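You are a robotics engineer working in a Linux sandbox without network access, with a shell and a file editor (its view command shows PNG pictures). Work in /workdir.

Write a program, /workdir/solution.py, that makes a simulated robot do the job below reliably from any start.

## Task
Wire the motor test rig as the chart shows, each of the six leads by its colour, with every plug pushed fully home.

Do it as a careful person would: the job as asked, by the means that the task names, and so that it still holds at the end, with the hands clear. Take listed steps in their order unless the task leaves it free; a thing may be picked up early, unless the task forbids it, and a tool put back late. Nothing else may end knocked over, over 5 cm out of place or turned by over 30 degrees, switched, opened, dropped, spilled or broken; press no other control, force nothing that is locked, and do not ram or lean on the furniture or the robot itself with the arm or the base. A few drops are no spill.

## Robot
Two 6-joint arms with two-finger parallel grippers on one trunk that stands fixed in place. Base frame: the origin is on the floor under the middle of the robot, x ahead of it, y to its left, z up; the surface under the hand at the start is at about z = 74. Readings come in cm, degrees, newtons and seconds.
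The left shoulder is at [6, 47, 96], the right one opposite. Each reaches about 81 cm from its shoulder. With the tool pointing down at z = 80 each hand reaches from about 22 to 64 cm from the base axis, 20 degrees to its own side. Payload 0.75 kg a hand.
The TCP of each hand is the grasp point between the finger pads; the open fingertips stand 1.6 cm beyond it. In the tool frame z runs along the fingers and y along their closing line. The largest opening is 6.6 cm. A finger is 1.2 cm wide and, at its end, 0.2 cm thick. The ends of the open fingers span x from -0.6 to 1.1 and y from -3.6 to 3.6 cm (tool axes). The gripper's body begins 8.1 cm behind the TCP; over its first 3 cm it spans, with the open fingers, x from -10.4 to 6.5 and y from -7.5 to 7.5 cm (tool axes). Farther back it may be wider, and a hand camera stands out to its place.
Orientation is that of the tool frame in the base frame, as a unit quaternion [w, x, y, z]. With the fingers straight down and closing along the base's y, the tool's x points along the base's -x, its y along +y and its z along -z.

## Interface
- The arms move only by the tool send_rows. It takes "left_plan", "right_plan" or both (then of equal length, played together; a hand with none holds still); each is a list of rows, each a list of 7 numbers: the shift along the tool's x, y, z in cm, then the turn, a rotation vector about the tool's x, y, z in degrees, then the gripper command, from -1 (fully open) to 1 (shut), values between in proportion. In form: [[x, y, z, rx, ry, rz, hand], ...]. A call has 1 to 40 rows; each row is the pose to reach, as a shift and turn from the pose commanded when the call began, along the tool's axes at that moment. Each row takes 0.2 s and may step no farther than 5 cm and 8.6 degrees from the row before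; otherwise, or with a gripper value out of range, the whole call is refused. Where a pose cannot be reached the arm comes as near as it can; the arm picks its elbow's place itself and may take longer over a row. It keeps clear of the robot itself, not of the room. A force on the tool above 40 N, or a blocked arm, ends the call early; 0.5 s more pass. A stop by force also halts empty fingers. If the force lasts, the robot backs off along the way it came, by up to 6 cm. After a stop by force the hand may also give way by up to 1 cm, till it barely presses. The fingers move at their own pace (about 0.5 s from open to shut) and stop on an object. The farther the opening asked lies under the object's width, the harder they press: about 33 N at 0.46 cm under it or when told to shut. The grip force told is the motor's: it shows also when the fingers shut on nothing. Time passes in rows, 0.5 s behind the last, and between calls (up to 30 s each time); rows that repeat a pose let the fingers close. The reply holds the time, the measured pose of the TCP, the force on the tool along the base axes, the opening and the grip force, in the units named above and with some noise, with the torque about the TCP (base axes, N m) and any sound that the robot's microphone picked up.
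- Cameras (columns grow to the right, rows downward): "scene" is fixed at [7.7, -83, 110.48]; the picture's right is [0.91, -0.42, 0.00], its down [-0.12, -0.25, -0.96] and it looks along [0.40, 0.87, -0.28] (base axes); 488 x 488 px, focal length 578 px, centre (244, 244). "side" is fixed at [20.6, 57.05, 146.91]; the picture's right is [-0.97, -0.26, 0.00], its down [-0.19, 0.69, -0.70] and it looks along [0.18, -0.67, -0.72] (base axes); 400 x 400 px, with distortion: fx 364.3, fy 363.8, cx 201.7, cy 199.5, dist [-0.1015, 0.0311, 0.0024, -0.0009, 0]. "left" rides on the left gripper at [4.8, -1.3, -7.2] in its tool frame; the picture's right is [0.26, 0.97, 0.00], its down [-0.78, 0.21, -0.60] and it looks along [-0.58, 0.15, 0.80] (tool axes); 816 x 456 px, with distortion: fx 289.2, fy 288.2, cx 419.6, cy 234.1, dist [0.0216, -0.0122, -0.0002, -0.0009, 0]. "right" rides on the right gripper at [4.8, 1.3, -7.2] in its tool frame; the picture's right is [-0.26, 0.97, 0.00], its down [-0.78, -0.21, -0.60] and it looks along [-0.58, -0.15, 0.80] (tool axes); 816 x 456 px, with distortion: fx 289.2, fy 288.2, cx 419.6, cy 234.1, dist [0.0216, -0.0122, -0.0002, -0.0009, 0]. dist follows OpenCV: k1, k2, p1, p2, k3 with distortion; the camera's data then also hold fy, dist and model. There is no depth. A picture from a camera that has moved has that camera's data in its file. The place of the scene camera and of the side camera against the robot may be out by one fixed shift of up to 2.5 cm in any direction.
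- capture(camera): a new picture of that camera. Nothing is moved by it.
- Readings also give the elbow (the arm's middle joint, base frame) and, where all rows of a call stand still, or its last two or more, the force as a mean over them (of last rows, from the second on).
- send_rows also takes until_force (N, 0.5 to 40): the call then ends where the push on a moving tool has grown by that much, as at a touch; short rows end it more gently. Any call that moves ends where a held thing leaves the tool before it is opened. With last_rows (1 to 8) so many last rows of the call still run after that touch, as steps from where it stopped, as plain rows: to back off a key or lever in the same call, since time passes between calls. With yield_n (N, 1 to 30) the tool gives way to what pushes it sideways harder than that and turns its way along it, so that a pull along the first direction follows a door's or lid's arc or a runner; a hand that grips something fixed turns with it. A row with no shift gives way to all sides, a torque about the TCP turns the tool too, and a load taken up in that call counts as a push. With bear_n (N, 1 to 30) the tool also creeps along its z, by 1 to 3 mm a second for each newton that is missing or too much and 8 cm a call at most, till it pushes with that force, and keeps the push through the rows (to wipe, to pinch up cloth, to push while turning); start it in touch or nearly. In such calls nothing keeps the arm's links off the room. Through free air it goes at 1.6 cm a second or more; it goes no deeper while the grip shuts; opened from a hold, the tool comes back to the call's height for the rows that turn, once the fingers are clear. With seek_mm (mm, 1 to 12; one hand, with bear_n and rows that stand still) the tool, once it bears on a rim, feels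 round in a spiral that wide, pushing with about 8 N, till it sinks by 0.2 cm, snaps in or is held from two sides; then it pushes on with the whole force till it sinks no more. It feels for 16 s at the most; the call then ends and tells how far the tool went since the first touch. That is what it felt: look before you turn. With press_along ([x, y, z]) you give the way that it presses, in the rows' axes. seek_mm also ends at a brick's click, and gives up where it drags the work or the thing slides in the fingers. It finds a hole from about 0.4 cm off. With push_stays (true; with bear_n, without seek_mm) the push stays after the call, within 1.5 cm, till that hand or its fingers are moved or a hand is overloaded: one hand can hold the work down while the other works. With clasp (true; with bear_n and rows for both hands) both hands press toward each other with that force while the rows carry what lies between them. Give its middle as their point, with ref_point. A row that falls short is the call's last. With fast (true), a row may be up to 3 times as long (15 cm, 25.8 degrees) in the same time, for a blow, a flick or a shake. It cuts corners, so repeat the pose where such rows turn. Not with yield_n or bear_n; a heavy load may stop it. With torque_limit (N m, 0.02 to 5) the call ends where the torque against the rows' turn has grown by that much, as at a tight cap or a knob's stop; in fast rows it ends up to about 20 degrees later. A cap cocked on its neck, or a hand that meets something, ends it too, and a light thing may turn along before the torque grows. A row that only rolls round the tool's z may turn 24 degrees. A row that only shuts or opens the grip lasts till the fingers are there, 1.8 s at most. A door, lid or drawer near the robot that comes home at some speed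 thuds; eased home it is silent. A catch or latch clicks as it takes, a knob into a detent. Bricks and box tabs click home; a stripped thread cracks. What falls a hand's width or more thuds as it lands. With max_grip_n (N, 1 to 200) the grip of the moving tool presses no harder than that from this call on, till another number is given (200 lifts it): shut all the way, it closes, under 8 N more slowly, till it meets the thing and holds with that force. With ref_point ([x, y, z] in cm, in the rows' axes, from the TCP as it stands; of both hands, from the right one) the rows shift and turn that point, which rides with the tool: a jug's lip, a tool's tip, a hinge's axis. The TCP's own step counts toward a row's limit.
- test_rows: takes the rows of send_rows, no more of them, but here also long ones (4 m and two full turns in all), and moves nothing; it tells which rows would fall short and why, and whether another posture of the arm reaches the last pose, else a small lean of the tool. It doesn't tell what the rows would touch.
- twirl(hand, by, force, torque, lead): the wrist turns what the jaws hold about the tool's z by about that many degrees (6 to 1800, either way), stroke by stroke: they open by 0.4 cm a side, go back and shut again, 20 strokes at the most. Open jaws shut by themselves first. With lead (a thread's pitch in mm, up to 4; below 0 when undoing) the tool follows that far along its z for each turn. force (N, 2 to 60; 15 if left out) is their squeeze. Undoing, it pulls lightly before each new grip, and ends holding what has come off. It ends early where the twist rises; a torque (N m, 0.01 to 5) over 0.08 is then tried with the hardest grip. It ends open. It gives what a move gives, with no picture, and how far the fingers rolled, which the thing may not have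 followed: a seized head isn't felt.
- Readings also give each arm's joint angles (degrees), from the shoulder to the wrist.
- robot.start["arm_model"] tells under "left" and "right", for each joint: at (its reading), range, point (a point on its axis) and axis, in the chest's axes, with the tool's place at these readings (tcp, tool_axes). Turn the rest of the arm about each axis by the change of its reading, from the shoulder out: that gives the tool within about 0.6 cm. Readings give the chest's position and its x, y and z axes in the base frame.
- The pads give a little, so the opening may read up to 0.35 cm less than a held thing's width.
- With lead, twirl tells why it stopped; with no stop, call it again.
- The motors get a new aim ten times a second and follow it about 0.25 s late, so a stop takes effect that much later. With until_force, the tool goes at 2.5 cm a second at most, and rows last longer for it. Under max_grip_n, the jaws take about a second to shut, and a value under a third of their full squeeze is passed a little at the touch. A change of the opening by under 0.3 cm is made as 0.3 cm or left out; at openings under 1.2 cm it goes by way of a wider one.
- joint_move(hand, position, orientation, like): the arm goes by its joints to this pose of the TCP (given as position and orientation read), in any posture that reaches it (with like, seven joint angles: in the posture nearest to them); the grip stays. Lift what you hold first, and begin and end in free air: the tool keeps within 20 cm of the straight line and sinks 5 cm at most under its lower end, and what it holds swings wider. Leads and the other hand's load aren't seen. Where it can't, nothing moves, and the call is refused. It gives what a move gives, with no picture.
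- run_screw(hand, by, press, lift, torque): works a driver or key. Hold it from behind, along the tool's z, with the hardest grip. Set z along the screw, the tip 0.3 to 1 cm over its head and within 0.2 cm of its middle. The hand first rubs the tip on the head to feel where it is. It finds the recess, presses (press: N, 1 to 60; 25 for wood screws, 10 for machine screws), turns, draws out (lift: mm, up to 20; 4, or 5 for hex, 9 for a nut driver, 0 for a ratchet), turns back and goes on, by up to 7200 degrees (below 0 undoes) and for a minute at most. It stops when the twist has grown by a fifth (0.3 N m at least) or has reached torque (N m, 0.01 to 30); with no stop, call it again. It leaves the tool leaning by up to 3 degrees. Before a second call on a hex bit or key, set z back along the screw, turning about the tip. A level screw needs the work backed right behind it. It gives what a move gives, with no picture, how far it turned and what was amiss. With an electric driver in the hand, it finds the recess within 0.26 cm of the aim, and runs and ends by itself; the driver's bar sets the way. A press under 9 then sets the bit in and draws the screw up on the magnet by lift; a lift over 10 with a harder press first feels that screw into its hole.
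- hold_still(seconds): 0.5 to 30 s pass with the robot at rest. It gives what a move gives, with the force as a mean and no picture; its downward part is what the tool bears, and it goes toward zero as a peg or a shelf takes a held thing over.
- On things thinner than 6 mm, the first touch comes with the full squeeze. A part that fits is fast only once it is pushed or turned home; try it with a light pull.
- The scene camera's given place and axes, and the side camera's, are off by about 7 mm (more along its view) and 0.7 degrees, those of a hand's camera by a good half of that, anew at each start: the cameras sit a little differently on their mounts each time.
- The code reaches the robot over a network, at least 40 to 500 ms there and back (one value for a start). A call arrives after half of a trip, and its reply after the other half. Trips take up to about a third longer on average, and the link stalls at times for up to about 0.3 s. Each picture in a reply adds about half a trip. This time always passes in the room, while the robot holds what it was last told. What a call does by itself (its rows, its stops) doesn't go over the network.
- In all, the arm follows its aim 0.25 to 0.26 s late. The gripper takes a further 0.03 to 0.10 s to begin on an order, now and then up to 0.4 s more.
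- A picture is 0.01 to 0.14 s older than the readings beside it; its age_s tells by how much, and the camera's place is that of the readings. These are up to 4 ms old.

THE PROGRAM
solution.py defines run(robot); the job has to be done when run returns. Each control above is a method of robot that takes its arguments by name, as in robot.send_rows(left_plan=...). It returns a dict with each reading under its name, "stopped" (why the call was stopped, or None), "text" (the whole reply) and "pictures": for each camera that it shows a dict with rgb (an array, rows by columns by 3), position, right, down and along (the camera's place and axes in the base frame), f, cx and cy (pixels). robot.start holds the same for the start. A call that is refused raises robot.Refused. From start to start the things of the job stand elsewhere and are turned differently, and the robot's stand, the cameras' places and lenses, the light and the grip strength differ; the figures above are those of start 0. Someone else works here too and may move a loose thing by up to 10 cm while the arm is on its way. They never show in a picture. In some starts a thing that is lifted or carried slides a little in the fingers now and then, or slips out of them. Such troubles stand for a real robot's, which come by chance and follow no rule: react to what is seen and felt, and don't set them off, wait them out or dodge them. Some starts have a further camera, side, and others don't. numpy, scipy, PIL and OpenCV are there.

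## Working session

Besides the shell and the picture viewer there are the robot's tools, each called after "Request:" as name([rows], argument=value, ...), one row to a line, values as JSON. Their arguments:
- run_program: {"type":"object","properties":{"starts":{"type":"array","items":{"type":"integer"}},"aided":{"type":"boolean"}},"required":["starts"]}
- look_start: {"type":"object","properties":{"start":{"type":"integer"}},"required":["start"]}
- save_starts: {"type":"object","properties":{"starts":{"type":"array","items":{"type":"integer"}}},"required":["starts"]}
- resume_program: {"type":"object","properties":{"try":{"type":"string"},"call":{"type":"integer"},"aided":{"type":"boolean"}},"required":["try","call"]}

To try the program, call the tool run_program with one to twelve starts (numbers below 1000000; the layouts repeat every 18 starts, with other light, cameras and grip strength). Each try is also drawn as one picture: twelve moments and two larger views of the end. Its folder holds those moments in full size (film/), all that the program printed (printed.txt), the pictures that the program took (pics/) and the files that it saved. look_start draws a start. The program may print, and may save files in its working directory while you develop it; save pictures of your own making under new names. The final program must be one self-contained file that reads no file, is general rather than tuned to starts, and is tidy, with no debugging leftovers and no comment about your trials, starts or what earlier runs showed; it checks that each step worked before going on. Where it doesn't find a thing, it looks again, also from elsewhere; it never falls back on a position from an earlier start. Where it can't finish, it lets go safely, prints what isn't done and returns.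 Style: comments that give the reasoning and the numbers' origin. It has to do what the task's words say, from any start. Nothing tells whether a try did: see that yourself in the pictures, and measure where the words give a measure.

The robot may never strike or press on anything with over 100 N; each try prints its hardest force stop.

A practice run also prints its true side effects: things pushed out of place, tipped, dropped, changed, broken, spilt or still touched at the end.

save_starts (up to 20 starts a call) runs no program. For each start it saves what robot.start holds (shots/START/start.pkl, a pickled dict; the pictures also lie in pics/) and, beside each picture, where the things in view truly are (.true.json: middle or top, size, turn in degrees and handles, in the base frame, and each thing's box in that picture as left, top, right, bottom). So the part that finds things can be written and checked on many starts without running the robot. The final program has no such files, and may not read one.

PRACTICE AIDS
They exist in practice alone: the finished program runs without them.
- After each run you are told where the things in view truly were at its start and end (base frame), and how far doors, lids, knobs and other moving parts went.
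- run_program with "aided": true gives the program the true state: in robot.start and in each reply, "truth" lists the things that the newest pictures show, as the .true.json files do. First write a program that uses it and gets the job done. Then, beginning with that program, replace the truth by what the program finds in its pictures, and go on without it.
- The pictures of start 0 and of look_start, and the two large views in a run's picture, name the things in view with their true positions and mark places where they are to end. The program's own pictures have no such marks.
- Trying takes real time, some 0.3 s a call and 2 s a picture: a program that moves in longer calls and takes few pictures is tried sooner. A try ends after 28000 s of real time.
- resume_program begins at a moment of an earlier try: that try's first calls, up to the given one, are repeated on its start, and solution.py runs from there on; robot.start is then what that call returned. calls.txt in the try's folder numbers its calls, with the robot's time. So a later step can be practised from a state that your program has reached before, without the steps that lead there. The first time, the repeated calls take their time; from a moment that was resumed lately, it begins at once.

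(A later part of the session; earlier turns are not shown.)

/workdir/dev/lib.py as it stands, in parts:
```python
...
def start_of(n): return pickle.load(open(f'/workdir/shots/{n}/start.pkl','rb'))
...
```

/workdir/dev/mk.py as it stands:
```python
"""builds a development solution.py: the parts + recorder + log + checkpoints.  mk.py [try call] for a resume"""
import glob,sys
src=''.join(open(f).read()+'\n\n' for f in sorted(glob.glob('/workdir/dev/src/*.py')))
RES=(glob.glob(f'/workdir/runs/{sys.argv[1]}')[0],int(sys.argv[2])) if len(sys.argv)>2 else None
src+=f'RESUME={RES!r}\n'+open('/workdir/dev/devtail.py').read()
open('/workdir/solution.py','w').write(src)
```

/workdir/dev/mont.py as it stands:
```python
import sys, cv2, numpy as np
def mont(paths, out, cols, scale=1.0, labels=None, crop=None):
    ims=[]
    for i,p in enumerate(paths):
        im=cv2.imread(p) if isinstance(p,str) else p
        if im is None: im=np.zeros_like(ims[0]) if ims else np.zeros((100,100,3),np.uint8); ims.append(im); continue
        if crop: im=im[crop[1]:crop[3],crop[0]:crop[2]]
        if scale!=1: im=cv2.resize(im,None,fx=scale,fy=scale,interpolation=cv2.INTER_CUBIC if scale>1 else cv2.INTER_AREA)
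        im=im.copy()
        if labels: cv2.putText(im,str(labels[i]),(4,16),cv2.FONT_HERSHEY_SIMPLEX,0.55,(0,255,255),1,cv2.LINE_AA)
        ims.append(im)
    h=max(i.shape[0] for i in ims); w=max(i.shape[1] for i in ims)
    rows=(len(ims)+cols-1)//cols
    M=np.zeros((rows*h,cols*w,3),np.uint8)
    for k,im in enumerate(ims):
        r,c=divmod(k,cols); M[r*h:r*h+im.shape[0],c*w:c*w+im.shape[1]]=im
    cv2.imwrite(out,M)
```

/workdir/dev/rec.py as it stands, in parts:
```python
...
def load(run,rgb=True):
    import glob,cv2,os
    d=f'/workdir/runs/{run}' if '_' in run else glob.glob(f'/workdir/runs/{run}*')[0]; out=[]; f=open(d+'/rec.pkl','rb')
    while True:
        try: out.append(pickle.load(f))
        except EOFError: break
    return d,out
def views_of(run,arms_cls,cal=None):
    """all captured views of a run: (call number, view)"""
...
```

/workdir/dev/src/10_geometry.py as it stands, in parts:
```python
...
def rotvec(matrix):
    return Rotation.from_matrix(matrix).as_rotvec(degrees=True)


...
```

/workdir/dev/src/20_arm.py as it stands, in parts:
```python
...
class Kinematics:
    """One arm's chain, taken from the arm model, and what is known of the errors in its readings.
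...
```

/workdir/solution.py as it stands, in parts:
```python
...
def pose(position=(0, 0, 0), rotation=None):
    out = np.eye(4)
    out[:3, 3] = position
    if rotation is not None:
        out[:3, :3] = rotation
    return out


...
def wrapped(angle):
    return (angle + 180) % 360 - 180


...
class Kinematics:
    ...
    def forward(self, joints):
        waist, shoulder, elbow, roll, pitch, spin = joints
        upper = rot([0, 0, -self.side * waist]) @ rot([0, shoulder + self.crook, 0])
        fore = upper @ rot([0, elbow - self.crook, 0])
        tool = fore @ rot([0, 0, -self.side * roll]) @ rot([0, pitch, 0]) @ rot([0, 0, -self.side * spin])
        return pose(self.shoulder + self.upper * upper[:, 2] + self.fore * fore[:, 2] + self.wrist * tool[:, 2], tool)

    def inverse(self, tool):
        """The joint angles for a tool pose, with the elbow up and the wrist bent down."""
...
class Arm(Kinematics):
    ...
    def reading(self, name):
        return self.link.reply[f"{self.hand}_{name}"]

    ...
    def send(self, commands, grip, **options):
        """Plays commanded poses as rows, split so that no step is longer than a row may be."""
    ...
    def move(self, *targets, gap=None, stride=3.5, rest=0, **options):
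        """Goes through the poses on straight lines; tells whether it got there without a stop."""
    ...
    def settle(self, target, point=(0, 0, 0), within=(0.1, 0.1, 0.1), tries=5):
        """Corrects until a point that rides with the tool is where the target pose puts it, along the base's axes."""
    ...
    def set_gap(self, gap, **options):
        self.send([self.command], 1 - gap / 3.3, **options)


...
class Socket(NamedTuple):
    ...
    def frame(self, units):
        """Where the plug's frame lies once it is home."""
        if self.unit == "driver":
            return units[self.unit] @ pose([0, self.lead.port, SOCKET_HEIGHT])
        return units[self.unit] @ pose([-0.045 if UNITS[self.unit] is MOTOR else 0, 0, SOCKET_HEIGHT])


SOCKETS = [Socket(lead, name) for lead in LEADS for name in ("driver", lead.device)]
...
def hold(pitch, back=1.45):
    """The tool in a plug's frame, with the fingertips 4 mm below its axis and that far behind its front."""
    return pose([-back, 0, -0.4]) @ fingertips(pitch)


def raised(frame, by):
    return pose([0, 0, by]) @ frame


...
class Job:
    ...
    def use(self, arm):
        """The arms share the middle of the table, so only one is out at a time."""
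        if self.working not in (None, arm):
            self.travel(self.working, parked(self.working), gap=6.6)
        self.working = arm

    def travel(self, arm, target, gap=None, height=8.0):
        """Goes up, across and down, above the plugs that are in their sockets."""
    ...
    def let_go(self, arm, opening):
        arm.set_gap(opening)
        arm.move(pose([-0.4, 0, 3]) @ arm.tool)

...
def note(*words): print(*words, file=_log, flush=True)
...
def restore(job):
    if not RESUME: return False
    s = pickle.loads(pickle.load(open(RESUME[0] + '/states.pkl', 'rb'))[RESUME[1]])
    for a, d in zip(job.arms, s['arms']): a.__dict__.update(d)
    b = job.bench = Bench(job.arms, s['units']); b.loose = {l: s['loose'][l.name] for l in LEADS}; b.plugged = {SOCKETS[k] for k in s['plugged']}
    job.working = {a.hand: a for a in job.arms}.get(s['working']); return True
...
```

```bash
cd /workdir/runs; cut -c1-190 011_start0/log.txt | grep -v -e 'in hand' -e socket -e hover -e '  down'
```

```text
survey [True, True] [51.65 -4.28 73.91] [ 0.38  0.53 -0.35 -3.56  1.66 -4.59] [ 2.45  0.41 -0.46 -3.89 -2.35 -3.64]
@ 47 67 15
  refind blue 4 [(array([43.22,  5.26, 74.34]), 27, -1), (array([45.79,  0.56, 74.39]), 34, -3)]
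blue -> Z motor left 30 back 1.45 open 2.7 risk 0.0   t 91.0 call 55
  shut 1.58 32.9
  ready [-0.25  0.02 -0.05 -0.13  0.14  0.03]
  push {'bear_n': 22, 'seek_mm': 3} snap it sank and bears again, or is held from [-14.74, 5.58, 3.32] [-2.0, 0.5, 3.5] [0.62, 0.02, -0.03] t 123.3 call 71
  tip [ 0.96 -0.04  0.05 -0.61  2.13 -0.91]
  seated blue Z motor 0.62 89 [ 0.11 -0.   -0.01 -0.24  3.98 -0.66]
@ 75 135 17
  refind blue 2 [(array([49.44,  2.11, 74.39]), 37, 0)]
blue -> driver right 35 back 1.45 open 2.7 risk 0.0   t 130.1 call 79
  shut 1.58 33.3
  ready [-0.36  0.05 -0.09  0.16  0.02  0.24]
  push {'bear_n': 22, 'seek_mm': 3} None  [-13.6, -0.12, -0.54] [-9.1, 6.7, -0.3] [0.11, 0.02, -0.2] t 170.7 call 98
  tip [0.25 1.18 0.43 2.5  1.5  4.75]
  ready [ 0.14 -0.48 -0.04 -0.21 -0.06 -0.59]
  FAILED
@ 115 220 18
  refind blue 3 [(array([49.45,  1.77, 74.42]), 33, -2)]
blue -> driver right 20 back 4.6 open 1.3 risk 0.01  STAGE [ 45.74 -12.35] t 195.5 call 124
  shut 0.19 33.2
@ 138 254 19
  refind blue 1 [(array([ 44.35, -14.61,  74.55]), -44, 11)]
blue -> driver right 35 back 1.45 open 2.7 risk 0.0   t 214.8 call 141
  shut 1.89 33.1
  FAILED
@ 149 265 20
  refind blue 1 [(array([ 44.38, -14.56,  74.54]), -46, -9)]
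blue -> driver right 40 back 2.0 open 2.7 risk 0.0   t 228.8 call 152
  FAILED
@ 154 271 20
  refind blue 1 [(array([ 44.37, -14.59,  74.56]), -46, -10)]
blue -> driver right 30 back 1.0 open 2.7 risk 0.0   t 236.4 call 157
  FAILED
@ 159 277 20
  refind blue 1 [(array([ 44.39, -14.56,  74.56]), -45, -10)]
blue -> driver right 20 back 1.45 open 2.7 risk 0.3  STAGE [38.21 -9.44] t 246.2 call 164
  FAILED
@ 166 285 21
  refind blue 1 [(array([ 44.37, -14.58,  74.54]), -45, -9)]
blue -> driver right 20 back 1.0 open 2.7 risk 0.3  STAGE [ 39.75 -13.43] t 253.3 call 169
  FAILED
@ 171 291 22
  refind blue 1 [(array([ 44.36, -14.57,  74.55]), -46, -9)]
blue -> driver right 20 back 2.0 open 2.7 risk 0.3  STAGE [ 39.74 -12.43] t 260.4 call 174
  FAILED
@ 176 296 23
  refind blue 1 [(array([ 44.37, -14.56,  74.55]), -45, -10)]
blue -> driver right 10 back 9.6 open 1.3 risk 0.05  STAGE [ 41.28 -15.41] t 267.6 call 179
  shut 0.27 32.6
@ 191 327 24
  refind red 1 [(array([39.21, 11.74, 74.39]), -12, 2), (array([40.4 , 17.24, 74.36]), -12, 5)]
red -> X motor left 30 back 1.45 open 2.7 risk 0.0   t 290.2 call 195
  shut 1.58 32.4
  ready [-0.23 -0.    0.03  0.3  -0.14 -0.12]
  push {'bear_n': 22, 'seek_mm': 3} snap it sank and bears again, or is held from [-17.38, 5.27, 3.46] [-2.4, 1.3, 0.2] [0.87, -0.08, -0.1] t 311.9 call 211
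  tip [ 0.89 -0.   -0.01  1.49  3.54 -1.06]
  seated red X motor 0.58 92 [ 0.09  0.    0.01 -0.25  2.62 -1.69]
@ 215 373 24
  refind red 1 [(array([39.69, 11.09, 74.39]), -43, 3)]
red -> driver left 20 back 1.45 open 2.7 risk 0.0   t 317.3 call 217
  shut 1.58 33.4
  ready [-0.15 -0.19  0.03 -0.53 -0.47 -0.25]
  push {'bear_n': 22, 'seek_mm': 3} None  [-14.66, 2.77, -0.43] [-24.9, 12.3, -1.8] [0.05, -0.1, -0.69] t 349.4 call 234
  tip [ 0.15 -1.14  0.38 -0.76  1.87 -3.89]
  ready [ 0.07  0.36 -0.06  0.05 -0.09  0.44]
  FAILED
@ 251 452 25
  refind red 1 [(array([41.26, 12.17, 74.42]), -44, 5)]
red -> driver left 20 back 1.45 open 2.7 risk 0.0   t 368.8 call 254
  shut 1.58 33.3
  ready [-0.22  0.02 -0.08 -0.02 -0.17 -0.05]
  push {'bear_n': 22, 'seek_mm': 3} None  [-15.15, 2.28, -0.86] [-26.6, 11.8, -5.4] [0.07, 0.16, 0.42] t 407.9 call 275
  tip [ 0.16 -0.45  1.27  0.03  2.67 -3.83]
  ready [-0.41 -0.08 -0.14 -0.09 -0.04 -0.1 ]
  push {'bear_n': 22, 'seek_mm': 3} None  [-15.12, 2.46, -0.75] [-17.8, -1.4, 0.0] [0.34, -0.03, 0.03] t 434.8 call 287
  tip [ 0.42 -0.32  0.21  0.47  3.59 -5.54]
  push {'bear_n': 30} None the force on the tool passed its limit a [-26.78, 9.25, 0.87] [7.6, -8.5, -1.2] None t 436.1 call 288
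  tip [ 0.24 -0.34 -0.46  1.16  5.   -5.59]
  ready [-1.48 -1.22  0.04 -0.17 -0.25 -1.35]
  FAILED
@ 305 590 26
  refind red 1 [(array([40.9 , 12.12, 74.39]), -46, 3)]
red -> driver left 20 back 1.0 open 2.7 risk 0.0   t 457.1 call 308
  shut 1.58 32.9
  ready [-0.15  0.05  0.05 -0.21 -0.15  0.29]
  push {'bear_n': 22, 'seek_mm': 3} None the arm was blocked; the commanded pose  [-15.32, 1.79, -0.65] [3.5, -3.3, 0.4] [0.22, -0.07, 0.13] t 491.9 call 325
  tip [ 0.31 -0.92  0.64 -1.05  2.31 -6.42]
  push {'bear_n': 30} None  the force on the tool passed its limit  [-19.75, 12.38, 2.6] [2.6, -4.3, 7.4] None t 494.9 call 326
  tip [ 1.04 -4.89  2.42 -2.59  4.13 -8.82]
  seated red driver 0.0 74 [-0.  0. -0. -0. -0.  0.]
@ 330 650 27
  refind green 1 [(array([43.  , 22.41, 74.35]), -23, 0), (array([43.49, 27.92, 74.35]), -14, 8)]
green -> Y motor left 15 back 1.45 open 2.7 risk 0.0   t 500.7 call 332
  shut 1.58 32.7
  ready [-0.18  0.02  0.13  0.07 -0.29  0.02]
  push {'bear_n': 22, 'seek_mm': 3} snap it sank and bears again, or is held from [-16.3, 4.65, 4.37] [-2.9, 1.2, 2.8] [0.85, 0.15, -0.1] t 523.5 call 352
  tip [ 0.93 -0.02 -0.06  1.04  2.45 -0.89]
  seated green Y motor 0.69 94 [ 0.09 -0.01 -0.02 -0.03  2.53 -1.05]
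@ 356 684 27
  refind green 1 [(array([43.06, 22.44, 74.34]), -18, 3)]
green -> driver left 20 back 2.0 open 2.3 risk 0.02  STAGE [45.41 15.64] t 531.0 call 360
  shut 1.6 32.6
@ 372 707 29
  refind green 1 [(array([44.06, 15.51, 74.36]), -12, 3)]
green -> driver left 35 back 1.45 open 2.7 risk 0.0   t 548.1 call 375
  shut 1.58 32.8
  ready [-0.28  0.   -0.04  0.45  0.16  0.31]
  push {'bear_n': 22, 'seek_mm': 3} None the force on the tool passed its limit a [-14.28, 6.63, 4.9] [1.7, -6.2, 3.8] [0.45, 0.2, -0.11] t 578.8 call 390
  tip [ 0.59 -0.02 -0.21  2.1   2.54 -1.96]
  push {'bear_n': 30} None the force on the tool passed its limit a [-12.76, 13.09, 5.93] [3.8, -7.2, 4.5] None t 580.4 call 391
  tip [ 0.6  -0.04 -0.3   2.73  3.77 -0.92]
  FAILED
@ 400 783 29
  refind green 1 [(array([43.93, 15.49, 74.36]), -15, 2)]
green -> driver left 35 back 2.0 open 2.7 risk 0.0   t 592.5 call 403
  shut 1.58 33.3
  ready [-0.31 -0.07 -0.13 -0.11  0.15 -0.26]
  push {'bear_n': 22, 'seek_mm': 3} None  [-9.44, 4.85, 0.23] [-19.0, 13.3, -0.4] [0.01, -0.16, -0.85] t 616.8 call 422
  tip [ 0.2  -1.34  0.25 -1.36  1.41 -2.51]
  ready [ 0.11  0.62 -0.24  0.39  0.16  0.5 ]
  FAILED
@ 439 861 31
  refind green 1 [(array([44.62, 16.17, 74.36]), -16, 5)]
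green -> driver left 40 back 1.0 open 2.7 risk 0.0   t 636.3 call 442
  shut 1.58 33.6
  ready [-0.36  0.02 -0.08 -0.09  0.28  0.14]
  push {'bear_n': 22, 'seek_mm': 3} None  [-9.08, 4.68, 0.94] [-18.4, 13.0, 1.9] [0.0, -0.27, -0.74] t 660.9 call 462
  tip [ 0.11 -1.15  0.15 -0.87  1.34 -2.32]
  ready [-0.32  0.06 -0.11 -0.13  0.21  0.22]
  push {'bear_n': 22, 'seek_mm': 3} None  [-9.52, 4.93, 1.38] [-15.3, 4.3, -1.0] [0.01, -0.19, -0.82] t 675.0 call 474
  tip [ 0.1  -1.36 -0.33 -0.55  1.91 -2.71]
  ready [-0.18 -0.07  0.12 -0.39 -0.13  0.23]
  push {'bear_n': 22, 'seek_mm': 3} None  [-12.98, 0.84, -0.41] [-13.1, -2.0, 0.0] [0.1, -0.02, -0.05] t 702.6 call 486
  tip [ 0.29 -0.86 -0.13 -0.32  2.13 -4.61]
  ready [-0.41 -0.04 -0.05  0.24  0.32 -0.26]
  push {'bear_n': 22, 'seek_mm': 3} None  [-9.2, 5.01, 0.76] [-20.0, 12.8, 1.7] [0.02, -0.27, -0.76] t 716.2 call 498
  tip [ 0.22 -1.33  0.53 -0.75  1.46 -2.33]
  FAILED
@ 506 1027 33
  refind green 1 [(array([44.65, 16.41, 74.39]), -16, 4)]
green -> driver left 35 back 2.0 open 2.7 risk 0.0   t 728.4 call 509
  shut 1.58 32.9
  ready [-0.21 -0.1   0.05 -0.57 -0.33  0.1 ]
  push {'bear_n': 22, 'seek_mm': 3} None  [-9.1, 4.34, 0.16] [-18.1, 12.2, 0.0] [0.01, -0.14, -0.77] t 752.8 call 528
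  tip [ 0.18 -1.32  0.39 -1.5   0.7  -2.57]
  ready [-0.2  -0.21  0.11 -0.64  0.08 -0.03]
  push {'bear_n': 22, 'seek_mm': 3} None  [-9.11, 4.52, 1.33] [-21.0, 15.4, 2.5] [0.01, -0.22, -0.83] t 767.1 call 540
  tip [ 0.14 -1.15 -0.16 -1.36  1.71 -2.41]
  ready [-0.34 -0.01  0.01 -0.05  0.43 -0.11]
  push {'bear_n': 22, 'seek_mm': 3} None  [-9.95, 6.14, 1.86] [-8.5, -2.4, -0.8] [0.02, -0.09, -0.86] t 777.1 call 547
  tip [ 0.19 -0.82 -1.11  0.01  2.27 -2.2 ]
  ready [-0.2  -0.12  0.25  0.    0.   -0.26]
  FAILED
@ 564 1154 37
  refind green 1 [(array([44.99, 16.61, 74.38]), -16, 5)]
green -> driver left 40 back 1.45 open 2.3 risk 0.0   t 796.6 call 567
  shut 1.58 32.8
  ready [-0.27 -0.04  0.   -0.08  0.11 -0.01]
  push {'bear_n': 22, 'seek_mm': 3} snap the force on the tool passed its limit a [-13.1, 6.4, 2.31] [0.4, -1.8, 1.5] [0.73, 0.05, 0.01] t 828.9 call 585
  tip [ 0.95 -0.03 -0.03  1.34  2.68 -2.12]
  seated green driver 0.65 81 [ 0.05 -0.    0.03 -0.06  0.44 -0.32]
@ 589 1211 37
  refind yellow 4 [(array([ 49.52, -14.4 ,  74.53]), -47, 3), (array([ 33.21, -15.22,  74.62]), -30, 2)]
yellow -> driver right 35 back 1.45 open 2.3 risk 0.04   t 846.5 call 599
  shut 1.17 33.4
  ready [-0.32  0.02 -0.01  0.09  0.2  -0.34]
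  push {'bear_n': 22, 'seek_mm': 3} None  [-13.67, -0.08, -1.08] [-15.6, 0.2, -1.2] [0.05, -0.06, 0.1] t 878.9 call 612
  tip [ 0.13  0.43 -0.01  0.06  1.72  4.06]
  ready [-0.26  0.1  -0.09  0.16  0.03  0.23]
  push {'bear_n': 22, 'seek_mm': 3} snap  it sank and bears again, or is held fro [-11.17, -8.05, -0.47] [-1.9, -2.3, 3.8] [0.86, 0.01, -0.02] t 892.6 call 624
  tip [1.5  0.07 0.04 0.37 1.46 0.58]
  seated yellow driver 0.66 88 [ 0.07  0.01  0.05  0.59 -0.29 -0.14]
@ 628 1297 41
  refind yellow 1 [(array([ 34.02, -14.55,  74.49]), -42, 1)]
yellow -> probe right 30 back 1.45 open 1.9 risk 0.08   t 898.4 call 630
  shut 1.17 33.2
  ready [-0.35 -0.05 -0.02 -0.15  0.03  0.18]
  push {'bear_n': 22, 'seek_mm': 3} None  [-13.52, 0.14, -1.36] [-17.0, 0.4, -2.3] [0.32, -0.2, -0.11] t 936.0 call 649
  tip [ 0.74 -0.14 -0.04  3.6   2.12  1.62]
  push {'bear_n': 30} None  [-35.51, -8.09, 1.38] [-37.9, -8.9, 1.2] None t 939.1 call 650
  tip [ 0.99  0.09 -0.52  3.37  3.14  1.89]
  ready [ 0.17 -0.23  0.35 -0.15 -0.75  0.26]
  FAILED
@ 666 1407 42
  refind yellow 1 [(array([ 35.22, -17.95,  74.5 ]), -45, -2)]
yellow -> probe right 30 back 1.45 open 2.3 risk 0.0   t 959.7 call 669
  shut 1.17 33.3
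  ready [-0.22 -0.13  0.01 -0.52 -0.19  0.51]
  push {'bear_n': 22, 'seek_mm': 3} None  [-13.59, -0.26, 0.53] [-12.5, 1.7, 2.9] [0.07, -0.07, 0.07] t 999.5 call 690
  tip [ 0.18  0.31  0.19 -0.86  1.08  1.85]
  ready [-0.3  -0.04  0.01  0.3   0.23 -0.08]
  push {'bear_n': 22, 'seek_mm': 3} snap  it sank and bears again, or is held fro [-12.46, -4.89, 1.71] [-4.9, -2.3, 4.7] [1.46, -0.03, -0.34] t 1013.1 call 702
  tip [ 1.63  0.03 -0.16 -0.45  1.81  0.49]
  seated yellow probe 0.66 90 [ 0.04 -0.    0.   -2.83 -0.25 -0.11]
@ 706 1493 44
  refind white 1 [(array([ 40.89, -24.24,  74.39]), -35, 0), (array([ 44.33, -19.66,  74.44]), -28, 0)]
white -> jog unit right 30 back 1.45 open 2.7 risk 0.0   t 1019.3 call 709
  shut 1.58 32.8
  FAILED
@ 727 1518 45
  refind white 1 [(array([ 41.05, -24.16,  74.4 ]), -28, 0), (array([ 43.86, -19.4 ,  74.4 ]), -18, 1)]
white -> jog unit right 30 back 1.0 open 2.7 risk 0.0   t 1044.0 call 730
  shut 1.58 32.6
  ready [-0.34 -0.03 -0.05 -0.4   0.17  0.09]
  push {'bear_n': 22, 'seek_mm': 3} snap  it sank and bears again, or is held fro [-15.14, -3.22, 7.0] [-5.5, -2.1, 7.4] [0.68, 0.0, 0.06] t 1061.1 call 742
  tip [ 0.86  0.03  0.01 -1.09  1.67 -0.01]
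  seated white jog unit 0.68 97 [-0.01  0.02  0.09  0.08 -0.18  0.16]
@ 746 1546 46
  refind white 1 [(array([ 45.31, -19.14,  74.41]), 23, -1)]
white -> driver right 20 back 1.0 open 2.3 risk 0.0   t 1066.5 call 748
  shut 1.6 33.3
  ready [-0.29  0.04  0.02  0.19  0.18 -0.29]
  push {'bear_n': 22, 'seek_mm': 3} snap  the force on the tool passed its limit  [-13.69, -8.01, 3.32] [-2.9, -2.5, 5.2] [0.68, -0.02, -0.01] t 1090.4 call 766
  tip [ 0.85  0.04  0.09 -0.83  2.57 -0.06]
  seated white driver 0.77 98 [-0.06  0.01  0.06  1.51  2.44  0.2 ]
@ 770 1598 47
  refind black 1 [(array([ 45.12, -33.42,  74.52]), -16, 3), (array([ 43.57, -38.85,  74.51]), -17, -2)]
black -> driver right 30 back 1.45 open 2.3 risk 0.0   t 1096.3 call 772
  shut 1.17 33.5
  ready [-0.34  0.11 -0.04  0.1  -0.09  0.01]
  push {'bear_n': 22, 'seek_mm': 3} None  [-14.07, -0.25, -0.63] [-18.1, -2.4, 3.9] [0.03, 0.02, -0.1] t 1132.2 call 790
  tip [0.14 0.79 0.4  1.44 0.89 2.2 ]
  ready [-0.01 -0.1   0.31  0.19 -0.6   0.02]
  FAILED
@ 807 1670 49
  refind black 1 [(array([ 43.65, -38.42,  74.52]), -38, -1), (array([ 45.08, -33.67,  74.53]), -29, 2)]
black -> driver right 30 back 1.0 open 2.3 risk 0.0   t 1152.8 call 810
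  shut 1.17 32.7
  ready [-0.33  0.   -0.06  0.02  0.22 -0.03]
  push {'bear_n': 22, 'seek_mm': 3} None  it sank and bears again, or is held fro [-12.75, 0.86, -0.74] [-4.3, -5.6, 2.5] [0.48, -0.12, 0.02] t 1180.2 call 827
  tip [ 0.52  0.02  0.31 -1.19  3.71  4.13]
  push {'bear_n': 30} None  the force on the tool passed its limit  [-18.33, -12.3, 7.95] [3.8, 2.9, 0.6] None t 1181.8 call 828
  tip [ 0.98  0.06 -0.09 -2.34  5.57  3.44]
  seated black driver 0.42 90 [ 0.09 -0.03  0.01 -5.56  1.22  2.47]
@ 832 1710 49
  refind black 1 [(array([ 43.74, -38.19,  74.49]), -55, 1)]
black -> supply right 20 back 1.45 open 2.3 risk 0.0   t 1188.1 call 834
  shut 1.17 32.9
  ready [-0.19  0.01  0.03  0.46  0.02 -0.12]
  push {'bear_n': 22, 'seek_mm': 3} snap  it sank and bears again, or is held fro [-14.34, -0.45, 1.82] [-6.7, -1.0, 6.9] [1.02, 0.09, -0.32] t 1210.9 call 852
  tip [ 1.04  0.07 -0.14 -0.24  2.07  0.43]
  seated black supply 0.18 95 [-0.6  -0.01  0.   -1.2   0.05  1.14]
@ 856 1745 50
  seated red driver 0.0 0 [ 0.  0.  0.  0. -0. -0.]
  seated red X motor 0.9 48 [-0.05 -0.02 -0.01 -1.3   0.83  1.56]
  seated green driver 0.66 6 [-0.01  0.01  0.01  0.02  1.09 -1.6 ]
  seated green Y motor 0.83 47 [ 0.01 -0.01 -0.01  0.09  0.15  2.03]
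  seated blue driver 0.0 0 [ 0.  0.  0.  0. -0.  0.]
  seated blue Z motor 0.89 48 [-0.07 -0.02 -0.    0.17  0.5   3.55]
  seated yellow driver 0.98 14 [-0.06  0.02  0.01 -4.14  0.57 -0.45]
  seated yellow probe 0.93 18 [-0.02  0.01  0.   -5.87  0.27 -0.51]
  seated white driver 0.88 49 [-0.08  0.02  0.01 -0.37  0.95  0.79]
  seated white jog unit 0.92 49 [ 0.04 -0.01  0.01  0.54  0.28 -0.11]
  seated black driver 0.81 45 [-0.18  0.01 -0.01 -7.34 -0.4  -1.78]
  seated black supply 0.29 45 [ 0.03  0.   -0.   -1.57  0.04  0.22]
OPEN [('blue', 'driver')] t 1234.9 call 870
real 1759 cpu 52
```

View /workdir/runs/011_start0/film.png

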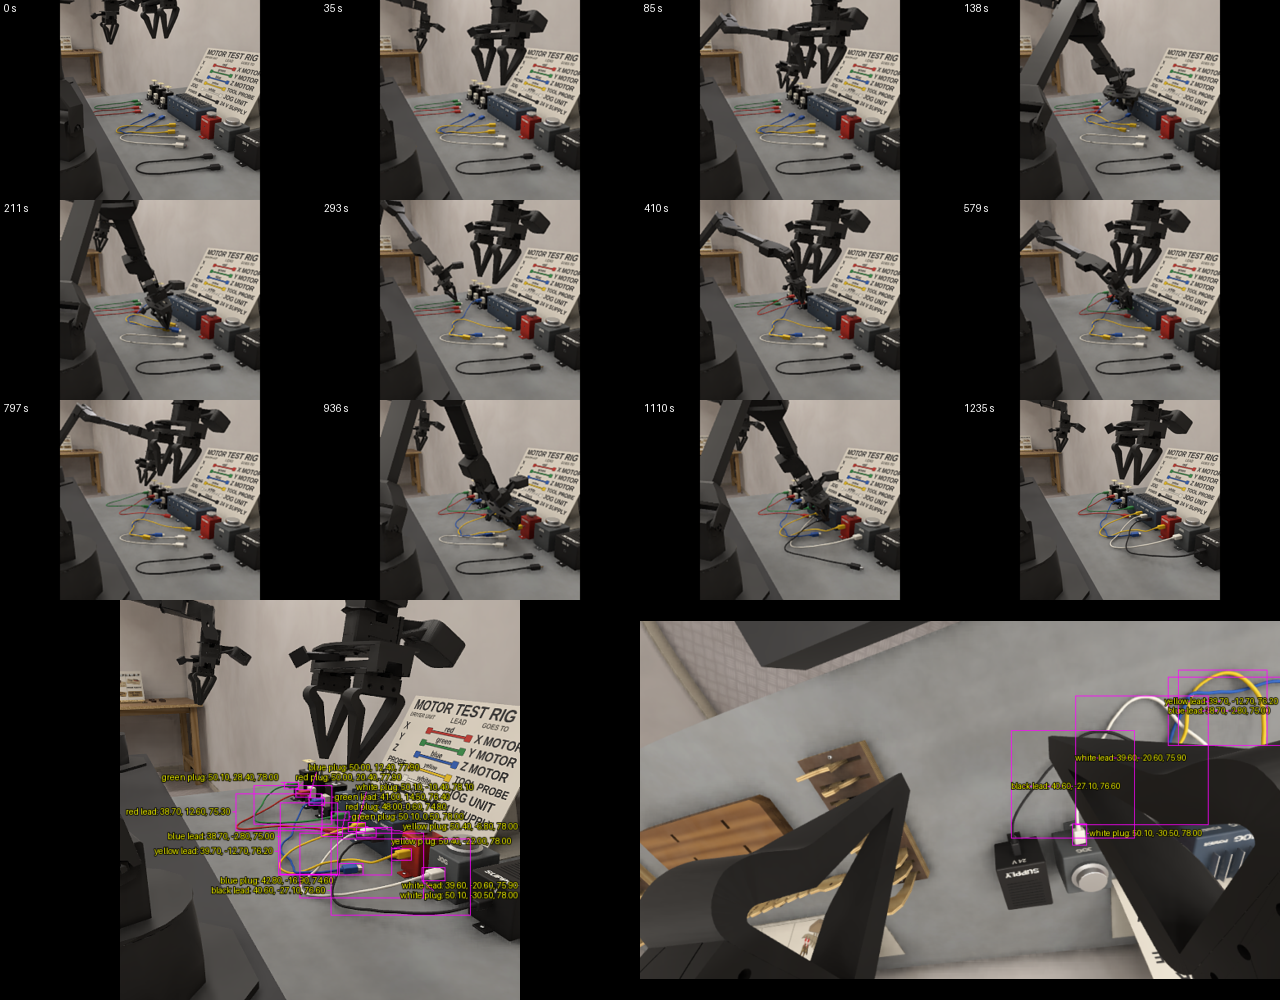

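```bash
cd /workdir/dev; cat > ex1.py <<'E'
D=[]
def rec_(tag,arm):
    D.append((tag,arm.hand,arm.inverse(arm.command),arm.joints,np.array(arm.reading('wrist_force')),np.array(arm.reading('ft_torque')),arm.link.reply.get(arm.hand+'_mean force'),arm.offsets,arm.link.reply['stopped'])); pickle.dump(D,open('ex.pkl','wb'))
def _run(robot):
    job=Job(robot); restore(job); b=job.bench; L,R=job.arms
    home=SOCKETS[5].frame(b.units); t=home@hold(30)
    job.travel(L,raised(t,2),gap=2.7,height=6); L.move(t); L.settle(t); L.set_gap(0); note('gap',L.gap)
    q0=L.joints
    def put(dq,tag):
        c=L.forward(q0+dq); L.send([c]*3,1); rec_(tag,L)
    base=np.array([0,0.5,-1.0,0,0,0])
    for k,a in enumerate((1.5,1.5,1.5,4,3,5)):
        for s in (1,-1,0.5):
            dq=base.copy(); dq[k]+=s*a; put(dq,f'j{k}')
    put(0*base,'z'); job.let_go(L,2.7)
    job.use(R); home=SOCKETS[4].frame(b.units)
    for step,rest in ((0.2,0),(0.4,0),(0.1,0),(0.2,2)):
        job.travel(R,home@pose([-6,0,0])@hold(35),gap=1.6,height=4); R.move(home@pose([-4.5,0,0])@hold(35)); rec_('start',R)
        for k in range(8):
            dq=wrapped(R.inverse(pose([step,0,0])@R.tool)-R.inverse(R.tool))
            R.send([R.forward(R.inverse(R.command)+dq)]*(1+rest),R.grip); rec_(f's{step}',R)
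        job.link.reply=robot.hold_still(seconds=2); rec_('hold',R)
E
python mk.py 011_start0 75; cat ex1.py >> ../solution.py
```

```text
(no output)
```

Request:
resume_program(try="011_start0", call=75)

```text
start 0: the program ran to its end; ended at 216 s after 72 calls; force stops 0; side effects: none; picture: runs/012_start0/film.png
truly, at the start (base frame, cm): red lead middle [28.5, 16.4, 74.3]; red plug middle [40.5, 16.6, 74.6], turned -103.0 degrees; red plug middle [39.3, 11.1, 74.6], turned -103.0 degrees; green lead middle [31.8, 25.3, 74.3]; green plug middle [43.6, 27.2, 74.6], turned -94.0 degrees; green plug middle [43.2, 21.6, 74.6], turned -94.0 degrees; blue lead middle [34.4, -3.6, 74.5]; blue plug middle [43.2, 4.6, 74.6], turned -64.0 degrees; blue plug middle [45.7, -0.1, 74.6], turned -57.0 degrees; yellow lead middle [33.6, -7.5, 74.5]; yellow plug middle [46.1, -9.4, 74.6], turned -112.0 degrees; yellow plug middle [43.0, -14.6, 74.6], turned -108.0 degrees; white lead middle [32.7, -15.5, 74.3]; white plug middle [43.7, -20.1, 74.6], turned -126.0 degrees; white plug middle [40.4, -24.6, 74.6], turned -126.0 degrees; black lead middle [32.4, -33.3, 74.3]
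truly, at the end (base frame, cm): red lead middle [28.5, 16.4, 74.3]; red plug middle [40.5, 16.6, 74.6], turned -103.0 degrees; red plug middle [39.3, 11.1, 74.6], turned -103.0 degrees; green lead middle [31.8, 25.3, 74.3]; green plug middle [43.6, 27.2, 74.6], turned -94.0 degrees; green plug middle [43.2, 21.6, 74.6], turned -94.0 degrees; blue lead middle [39.2, 3.8, 75.2]; blue plug middle [50.1, 12.5, 78.0], turned -89.0 degrees; blue plug middle [49.4, 1.4, 74.6], turned -54.0 degrees; yellow lead middle [36.9, -1.1, 74.6]; yellow plug middle [46.2, -9.7, 74.6], turned -134.0 degrees; yellow plug middle [41.0, -11.9, 74.6], turned -143.0 degrees; white lead middle [32.7, -15.5, 74.3]; white plug middle [43.7, -20.1, 74.6], turned -126.0 degrees; white plug middle [40.4, -24.6, 74.6], turned -126.0 degrees; black lead middle [32.4, -33.3, 74.3]
```

```bash
cd /workdir/dev; cat > an1.py <<'E'
from lib import *
D=pickle.load(open('/workdir/runs/012_start0/ex.pkl','rb')); st=start_of(0)
K={h:Kinematics(h,st) for h in ('left','right')}
def jac(arm,q):
    T=arm.forward(q); J=[]
    for k in range(6):
        dq=np.zeros(6); dq[k]=0.01; U=arm.forward(q+dq)
        J.append(np.r_[(U[:3,3]-T[:3,3])/100, np.radians(rotvec(U[:3,:3]@T[:3,:3].T))]/np.radians(0.01))
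    return np.array(J).T
if __name__=='__main__':
  last=None
  for tag,h,qc,q,f,t,fm,off,stop in D:
    if h=='left':
        tau=-jac(K[h],q).T@np.r_[fm if fm is not None else f,t]
        print(tag,wrapped(qc-q),'F',np.array(fm),'T',t,'tau',tau,stop or '')
    else:
        p=K[h].forward(q+off)[:3,3]
        print(tag,wrapped(qc-q),(p-last) if last is not None and tag!='start' else ''); last=p
E
python an1.py
```

```text
j0 [ 1.44  0.41 -0.73 -0.2  -0.41  0.22] F [-6.03  8.78  0.3 ] T [-0.09 -0.13 -0.09] tau [ 1.65 -1.43 -3.5  -0.12 -1.83  0.04] 
j0 [-1.5   0.36 -0.71 -0.2  -0.37  0.27] F [-10.05   4.89   2.18] T [0.09 0.05 0.04] tau [-1.28 -0.67 -3.21 -0.64 -1.54  0.01] 
j0 [ 0.7   0.4  -0.83  0.02 -0.22 -0.12] F [-8.58  8.4   4.11] T [-0.08 -0.03  0.05] tau [ 0.76  0.32 -2.95 -0.33 -1.86 -0.08] 
j1 [-0.04  1.64 -0.52  0.08 -0.44  0.02] F [-13.63  10.99  15.46] T [ 0.01 -0.16  0.15] tau [ 0.26  5.67 -1.35 -0.07 -2.29 -0.12] 
j1 [-0.05 -1.3  -0.43 -0.17 -0.68 -0.07] F [-2.83  1.07 -2.83] T [0.11 0.26 0.16] tau [-0.34 -2.28 -2.13 -0.55 -0.73 -0.09] 
j1 [-0.04  0.88 -0.41 -0.14 -0.63 -0.11] F [-9.86  7.62  7.85] T [-0.05 -0.16  0.06] tau [-0.01  2.38 -1.85 -0.21 -1.64 -0.07] 
j2 [-0.07  0.17  0.82  0.36 -0.29 -0.17] F [ 0.82 -2.61  8.08] T [ 0.13 -0.06  0.13] tau [-0.72  4.8   3.32  0.41  0.7  -0.05] 
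j2 [ 0.04  0.   -1.44 -1.16 -1.13  0.93] F [-18.93  16.24   3.05] T [-0.01 -0.08 -0.08] tau [ 0.49 -2.44 -7.88 -0.88 -4.01  0.07] 
j2 [-0.01  0.13  0.27 -0.16 -0.42  0.01] F [-5.29  2.2   9.52] T [ 0.3  -0.1   0.19] tau [-0.67  4.2   0.91  0.18 -0.66 -0.02] 
j3 [ 0.57  0.21 -0.11  0.7  -0.26  0.89] F [-4.79  5.89  7.02] T [ 0.15 -0.33 -0.17] tau [ 0.75  2.73 -0.39  0.52 -1.01  0.23] 
j3 [-0.47 -0.1  -0.67 -1.65 -0.73 -0.84] F [-12.54   8.07   1.95] T [-0.34  0.28  0.25] tau [-0.53 -1.36 -4.57 -1.3  -2.05 -0.39] 
j3 [ 0.31  0.16 -0.3   0.23 -0.32  1.21] F [-6.33  6.29  6.4 ] T [-0.01 -0.33 -0.15] tau [ 0.42  2.26 -0.97  0.25 -1.1   0.14] 
j4 [-0.22 -0.01 -0.21  0.07  1.7   0.68] F [ 6.8  -4.49 -2.73] T [-0.33  0.05 -0.23] tau [0.15 0.05 2.21 0.26 1.5  0.04] 
j4 [ 0.31  0.15 -0.73 -0.62 -2.49  0.42] F [-18.78  13.86  15.75] T [0.49 0.16 0.26] tau [-0.13  4.3  -3.86 -0.38 -3.63 -0.  ] 
j4 [-0.09 -0.04 -0.33  0.15  0.78  0.34] F [-0.48  0.99  0.26] T [-0.19  0.02 -0.22] tau [ 0.05  0.09 -0.17  0.02  0.04  0.1 ] 
j5 [-0.03 -0.03 -0.36 -0.13 -0.42  1.63] F [-4.54  3.13  3.68] T [ 0.28  0.25 -0.08] tau [-0.28  0.73 -1.18 -0.05 -1.    0.2 ] 
j5 [ 0.03  0.02 -0.43 -0.19 -0.56 -1.95] F [-7.38  4.69  6.65] T [-0.05  0.13  0.34] tau [-0.14  2.15 -1.07 -0.48 -1.22 -0.33] 
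j5 [-0.01  0.02 -0.4  -0.24 -0.4   0.3 ] F [-4.85  3.1   2.74] T [0.12 0.09 0.11] tau [-0.21  0.41 -1.32 -0.25 -0.94 -0.04] 
z [ 0.05 -0.43  0.52 -0.34 -0.36  0.3 ] F [ 0.23 -1.84  3.36] T [ 0.2  -0.05  0.14] tau [-0.58  1.99  1.46  0.17  0.28 -0.03] 
start [ 0.11 -0.03 -0.08  0.1  -0.15  0.28] 
s0.2 [-0.03 -0.03  0.04 -0.09 -0.21  0.43] [0.09 0.13 0.04]
s0.2 [-0.12 -0.15  0.18 -0.07 -0.28  0.34] [ 0.15  0.07 -0.05]
s0.2 [-0.05  0.03 -0.09 -0.01 -0.19  0.31] [ 0.22 -0.1   0.04]
s0.2 [-0.11  0.   -0.04  0.01 -0.26  0.26] [0.17 0.03 0.  ]
s0.2 [-0.15 -0.13  0.02  0.07 -0.28  0.04] [ 0.17  0.02 -0.09]
s0.2 [-0.13 -0.15  0.08  0.07 -0.27  0.18] [0.23 0.   0.  ]
s0.2 [-0.16 -0.19  0.13  0.1  -0.35  0.03] [ 0.18  0.01 -0.01]
s0.2 [ 0.12 -0.02 -0.21 -0.15  0.06  0.17] [ 0.31 -0.16 -0.04]
hold [ 0.11 -0.02 -0.27 -0.01  0.22  0.02] [0.01 0.03 0.  ]
start [ 0.18  0.05 -0.28  0.14  0.2  -0.27] 
s0.4 [-0.09  0.04 -0.3   0.19  0.3  -0.51] [ 0.19  0.21 -0.02]
s0.4 [ 0.03  0.13 -0.35  0.21  0.26 -0.52] [ 0.49 -0.1   0.07]
s0.4 [-0.06 -0.01 -0.32  0.31  0.3  -0.61] [ 0.34  0.05 -0.11]
s0.4 [-0.05 -0.11 -0.11  0.31  0.18 -0.55] [0.45 0.02 0.01]
s0.4 [-0.13 -0.01 -0.17  0.36 -0.01 -0.51] [ 0.34 -0.01  0.08]
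s0.4 [-0.13 -0.14  0.1   0.16 -0.17 -0.31] [ 0.41  0.04 -0.02]
s0.4 [-0.07 -0.19  0.17 -0.12 -0.13 -0.12] [ 0.4   0.   -0.05]
s0.4 [-0.06 -0.11  0.08 -0.06 -0.15 -0.15] [ 0.41 -0.04  0.04]
hold [-0.06 -0.19  0.23 -0.1  -0.21 -0.1 ] [0.02 0.03 0.  ]
start [ 0.16  0.12 -0.38  0.05 -0.12 -0.19] 
s0.1 [ 0.06 -0.04 -0.18  0.03 -0.11 -0.27] [ 0.05  0.13 -0.06]
s0.1 [-0.05  0.02 -0.24  0.05 -0.14 -0.27] [0.01 0.05 0.03]
s0.1 [-0.13 -0.04 -0.08 -0.   -0.16 -0.28] [0.07 0.11 0.02]
s0.1 [-0.02  0.06 -0.27  0.04 -0.05 -0.26] [ 0.16 -0.1   0.01]
s0.1 [-0.2  -0.02 -0.1   0.15 -0.06 -0.37] [0.02 0.17 0.02]
s0.1 [-0.1   0.02 -0.22  0.22 -0.09 -0.45] [ 0.16 -0.13 -0.02]
s0.1 [-0.15  0.12 -0.41  0.26  0.08 -0.48] [0.04 0.03 0.01]
s0.1 [-0.08  0.11 -0.33  0.23  0.06 -0.38] [ 0.16 -0.02  0.02]
hold [-0.08  0.04 -0.17  0.18 -0.01 -0.3 ] [0.03 0.03 0.01]
start [ 0.15  0.15 -0.6   0.43  0.13 -0.48] 
s0.2 [-0.05  0.09 -0.48  0.4   0.24 -0.44] [0.07 0.22 0.  ]
s0.2 [-0.09  0.02 -0.25  0.3   0.29 -0.4 ] [0.21 0.14 0.04]
s0.2 [-0.14  0.15 -0.44  0.36  0.3  -0.52] [ 0.13 -0.02  0.03]
s0.2 [-0.15  0.11 -0.42  0.4   0.33 -0.45] [ 0.2   0.01 -0.03]
s0.2 [-0.11 -0.   -0.19  0.36  0.21 -0.46] [0.27 0.01 0.  ]
s0.2 [-0.09  0.15 -0.49  0.45  0.31 -0.57] [ 0.18 -0.08  0.01]
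s0.2 [-0.16 -0.04 -0.34  0.51  0.29 -0.69] [ 0.17  0.06 -0.11]
s0.2 [-0.1  -0.14 -0.14  0.16  0.15 -0.11] [ 0.21 -0.02 -0.05]
hold [ 0.03 -0.16 -0.06 -0.18  0.12  0.26] [ 0.06 -0.06 -0.02]
```

```bash
cd /workdir/dev; cat > an2.py <<'E'
from an1 import *
import rec
d,L=rec.load('012_start0')
for name,kw,r in L[-26:-12]: print(r['time_s'],r['left_position'],r['left_joint angles'],r['right_position'],r['right_joint angles'])
# quantisation of joint angles from camera poses
arms,V=rec.views_of('011_start0',Kinematics)
for h in ('left','right'):
    Q=np.array([v.joints for v in V if v.arm.hand==h])
    for k in range(6):
        st=np.arange(0.04,0.3,0.00002); s=np.abs(np.exp(2j*np.pi*Q[:,k][None]/st[:,None]).mean(1)); print(h,k,len(Q),st[s.argmax()].round(4),s.max().round(2),end=' | ')
    print()
E
python an2.py; cd ../runs; for r in 011_start4 011_start6; do grep -e '->' -e push $r/log.txt | cut -c1-75 | awk '/->/{printf "\n%s %s %s %s %s:",$1,$3,$4,$5,$6} /push/{printf " %s", ($0~/seek/?"S":"P") ($0~/snap/?"+":"-")}'; done
```

```text
184.4 [29.93, 38.95, 100.28] [13.4, -14.3, 0.0, 116.9, 6.7, 84.7, 17.6] [48.32, -4.89, 78.69] [53.5, 51.5, 0.0, 67.1, -36.2, 49.6, 83.4]
185.3 [29.93, 38.95, 100.29] [13.4, -14.3, 0.0, 116.9, 6.7, 84.7, 17.6] [48.71, -4.88, 78.64] [53.1, 52.0, 0.0, 66.1, -35.7, 49.7, 82.5]
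186.2 [29.93, 38.96, 100.29] [13.4, -14.3, 0.0, 116.9, 6.7, 84.7, 17.6] [49.11, -4.92, 78.67] [52.8, 52.4, 0.0, 65.2, -35.4, 50.0, 81.8]
188.8 [29.92, 38.96, 100.29] [13.4, -14.3, 0.0, 117.0, 6.7, 84.7, 17.6] [49.13, -4.89, 78.67] [52.8, 52.5, 0.0, 65.1, -35.4, 50.0, 81.8]
190.2 [29.91, 38.96, 100.3] [13.4, -14.3, 0.0, 117.0, 6.7, 84.7, 17.6] [44.48, -4.62, 78.6] [57.4, 48.1, 0.0, 74.5, -39.6, 48.8, 89.8]
191.1 [29.91, 38.96, 100.3] [13.4, -14.3, 0.0, 117.0, 6.7, 84.7, 17.6] [46.08, -4.91, 78.78] [55.5, 48.8, 0.0, 72.4, -38.1, 48.4, 87.4]
192.0 [29.91, 38.96, 100.3] [13.4, -14.3, 0.0, 117.0, 6.7, 84.7, 17.6] [46.14, -4.78, 78.72] [55.5, 49.1, 0.0, 72.1, -38.0, 48.3, 87.2]
192.9 [29.91, 38.96, 100.3] [13.4, -14.4, 0.0, 117.0, 6.7, 84.7, 17.6] [46.15, -4.73, 78.75] [55.5, 49.1, 0.0, 72.0, -37.9, 48.3, 87.0]
193.8 [29.89, 38.95, 100.31] [13.4, -14.4, 0.0, 117.0, 6.7, 84.7, 17.6] [46.22, -4.62, 78.77] [55.5, 49.2, 0.0, 71.7, -37.8, 48.3, 86.9]
194.7 [29.89, 38.95, 100.31] [13.4, -14.4, 0.0, 117.0, 6.7, 84.7, 17.6] [46.37, -4.72, 78.78] [55.4, 49.3, 0.0, 71.6, -37.8, 48.3, 86.7]
195.6 [29.89, 38.95, 100.31] [13.4, -14.4, 0.0, 117.0, 6.7, 84.7, 17.6] [46.4, -4.55, 78.8] [55.3, 49.4, 0.0, 71.2, -37.7, 48.3, 86.5]
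196.5 [29.89, 38.95, 100.31] [13.4, -14.4, 0.0, 117.0, 6.7, 84.7, 17.6] [46.55, -4.68, 78.78] [55.2, 49.4, 0.0, 71.1, -37.6, 48.3, 86.4]
197.4 [29.89, 38.95, 100.31] [13.4, -14.4, 0.0, 117.0, 6.7, 84.7, 17.6] [46.59, -4.65, 78.79] [55.1, 49.5, 0.0, 71.0, -37.6, 48.3, 86.2]
198.3 [29.89, 38.95, 100.32] [13.4, -14.4, 0.0, 117.0, 6.7, 84.7, 17.6] [46.75, -4.67, 78.81] [55.0, 49.6, 0.0, 70.8, -37.5, 48.4, 86.0]
left 0 103 0.1085 0.28 | left 1 103 0.0566 0.29 | left 2 103 0.0492 0.29 | left 3 103 0.1891 0.27 | left 4 103 0.1232 0.32 | left 5 103 0.0628 0.31 | 
right 0 97 0.0436 0.31 | right 1 97 0.1097 0.33 | right 2 97 0.1692 0.29 | right 3 97 0.257 0.27 | right 4 97 0.0714 0.29 | right 5 97 0.145 0.29 | 

blue driver right 30 back: S-
blue driver right 30 back: S-
blue driver right 40 back: S- P- S+
blue Z motor left 35: S- S- S- P+
red X motor left 30:
red X motor left 30: S- P- S- S+
red driver left 10 back:
red driver left 25 back:
red driver left 25 back: S-
red driver left 25 back: S+
green Y motor left 15: S- P+
yellow driver right 30 back: S+
yellow probe right 30 back: S- S- S- S- P-
yellow probe right 30 back: S+
white jog unit right 15: S+
white driver right 15 back: S- S- S-
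white driver right 15 back: S+
black driver right 15 back: S-
black supply right 15 back:
black driver right 15 back: S+
black supply right 20 back:
black supply right 15 back: S+
blue driver right 30 back: S- P+
blue Z motor right 30: S- S- P-
red driver right 30 back:
red driver right 30 back: S- P- S- P-
red driver right 30 back:
red driver right 20 back:
red driver right 25 back: S-
red driver right 45 back: S- S- P+
red X motor right 20:
red X motor left 30: S-
red X motor left 25: S- P-
green Y motor left 25: S- P+
green driver left 20 back:
green driver left 20 back:
green driver left 20 back:
green driver right 30 back: S+
yellow driver right 30 back: S+
yellow probe right 20 back: S+
white jog unit right 10:
white driver right 15 back: S+
white jog unit right 20: S+
black supply right 15 back:
black supply right 10 back:
black driver right 30 back:
black driver right 25 back: S+
black supply right 20 back:
black supply right 10 back:
```

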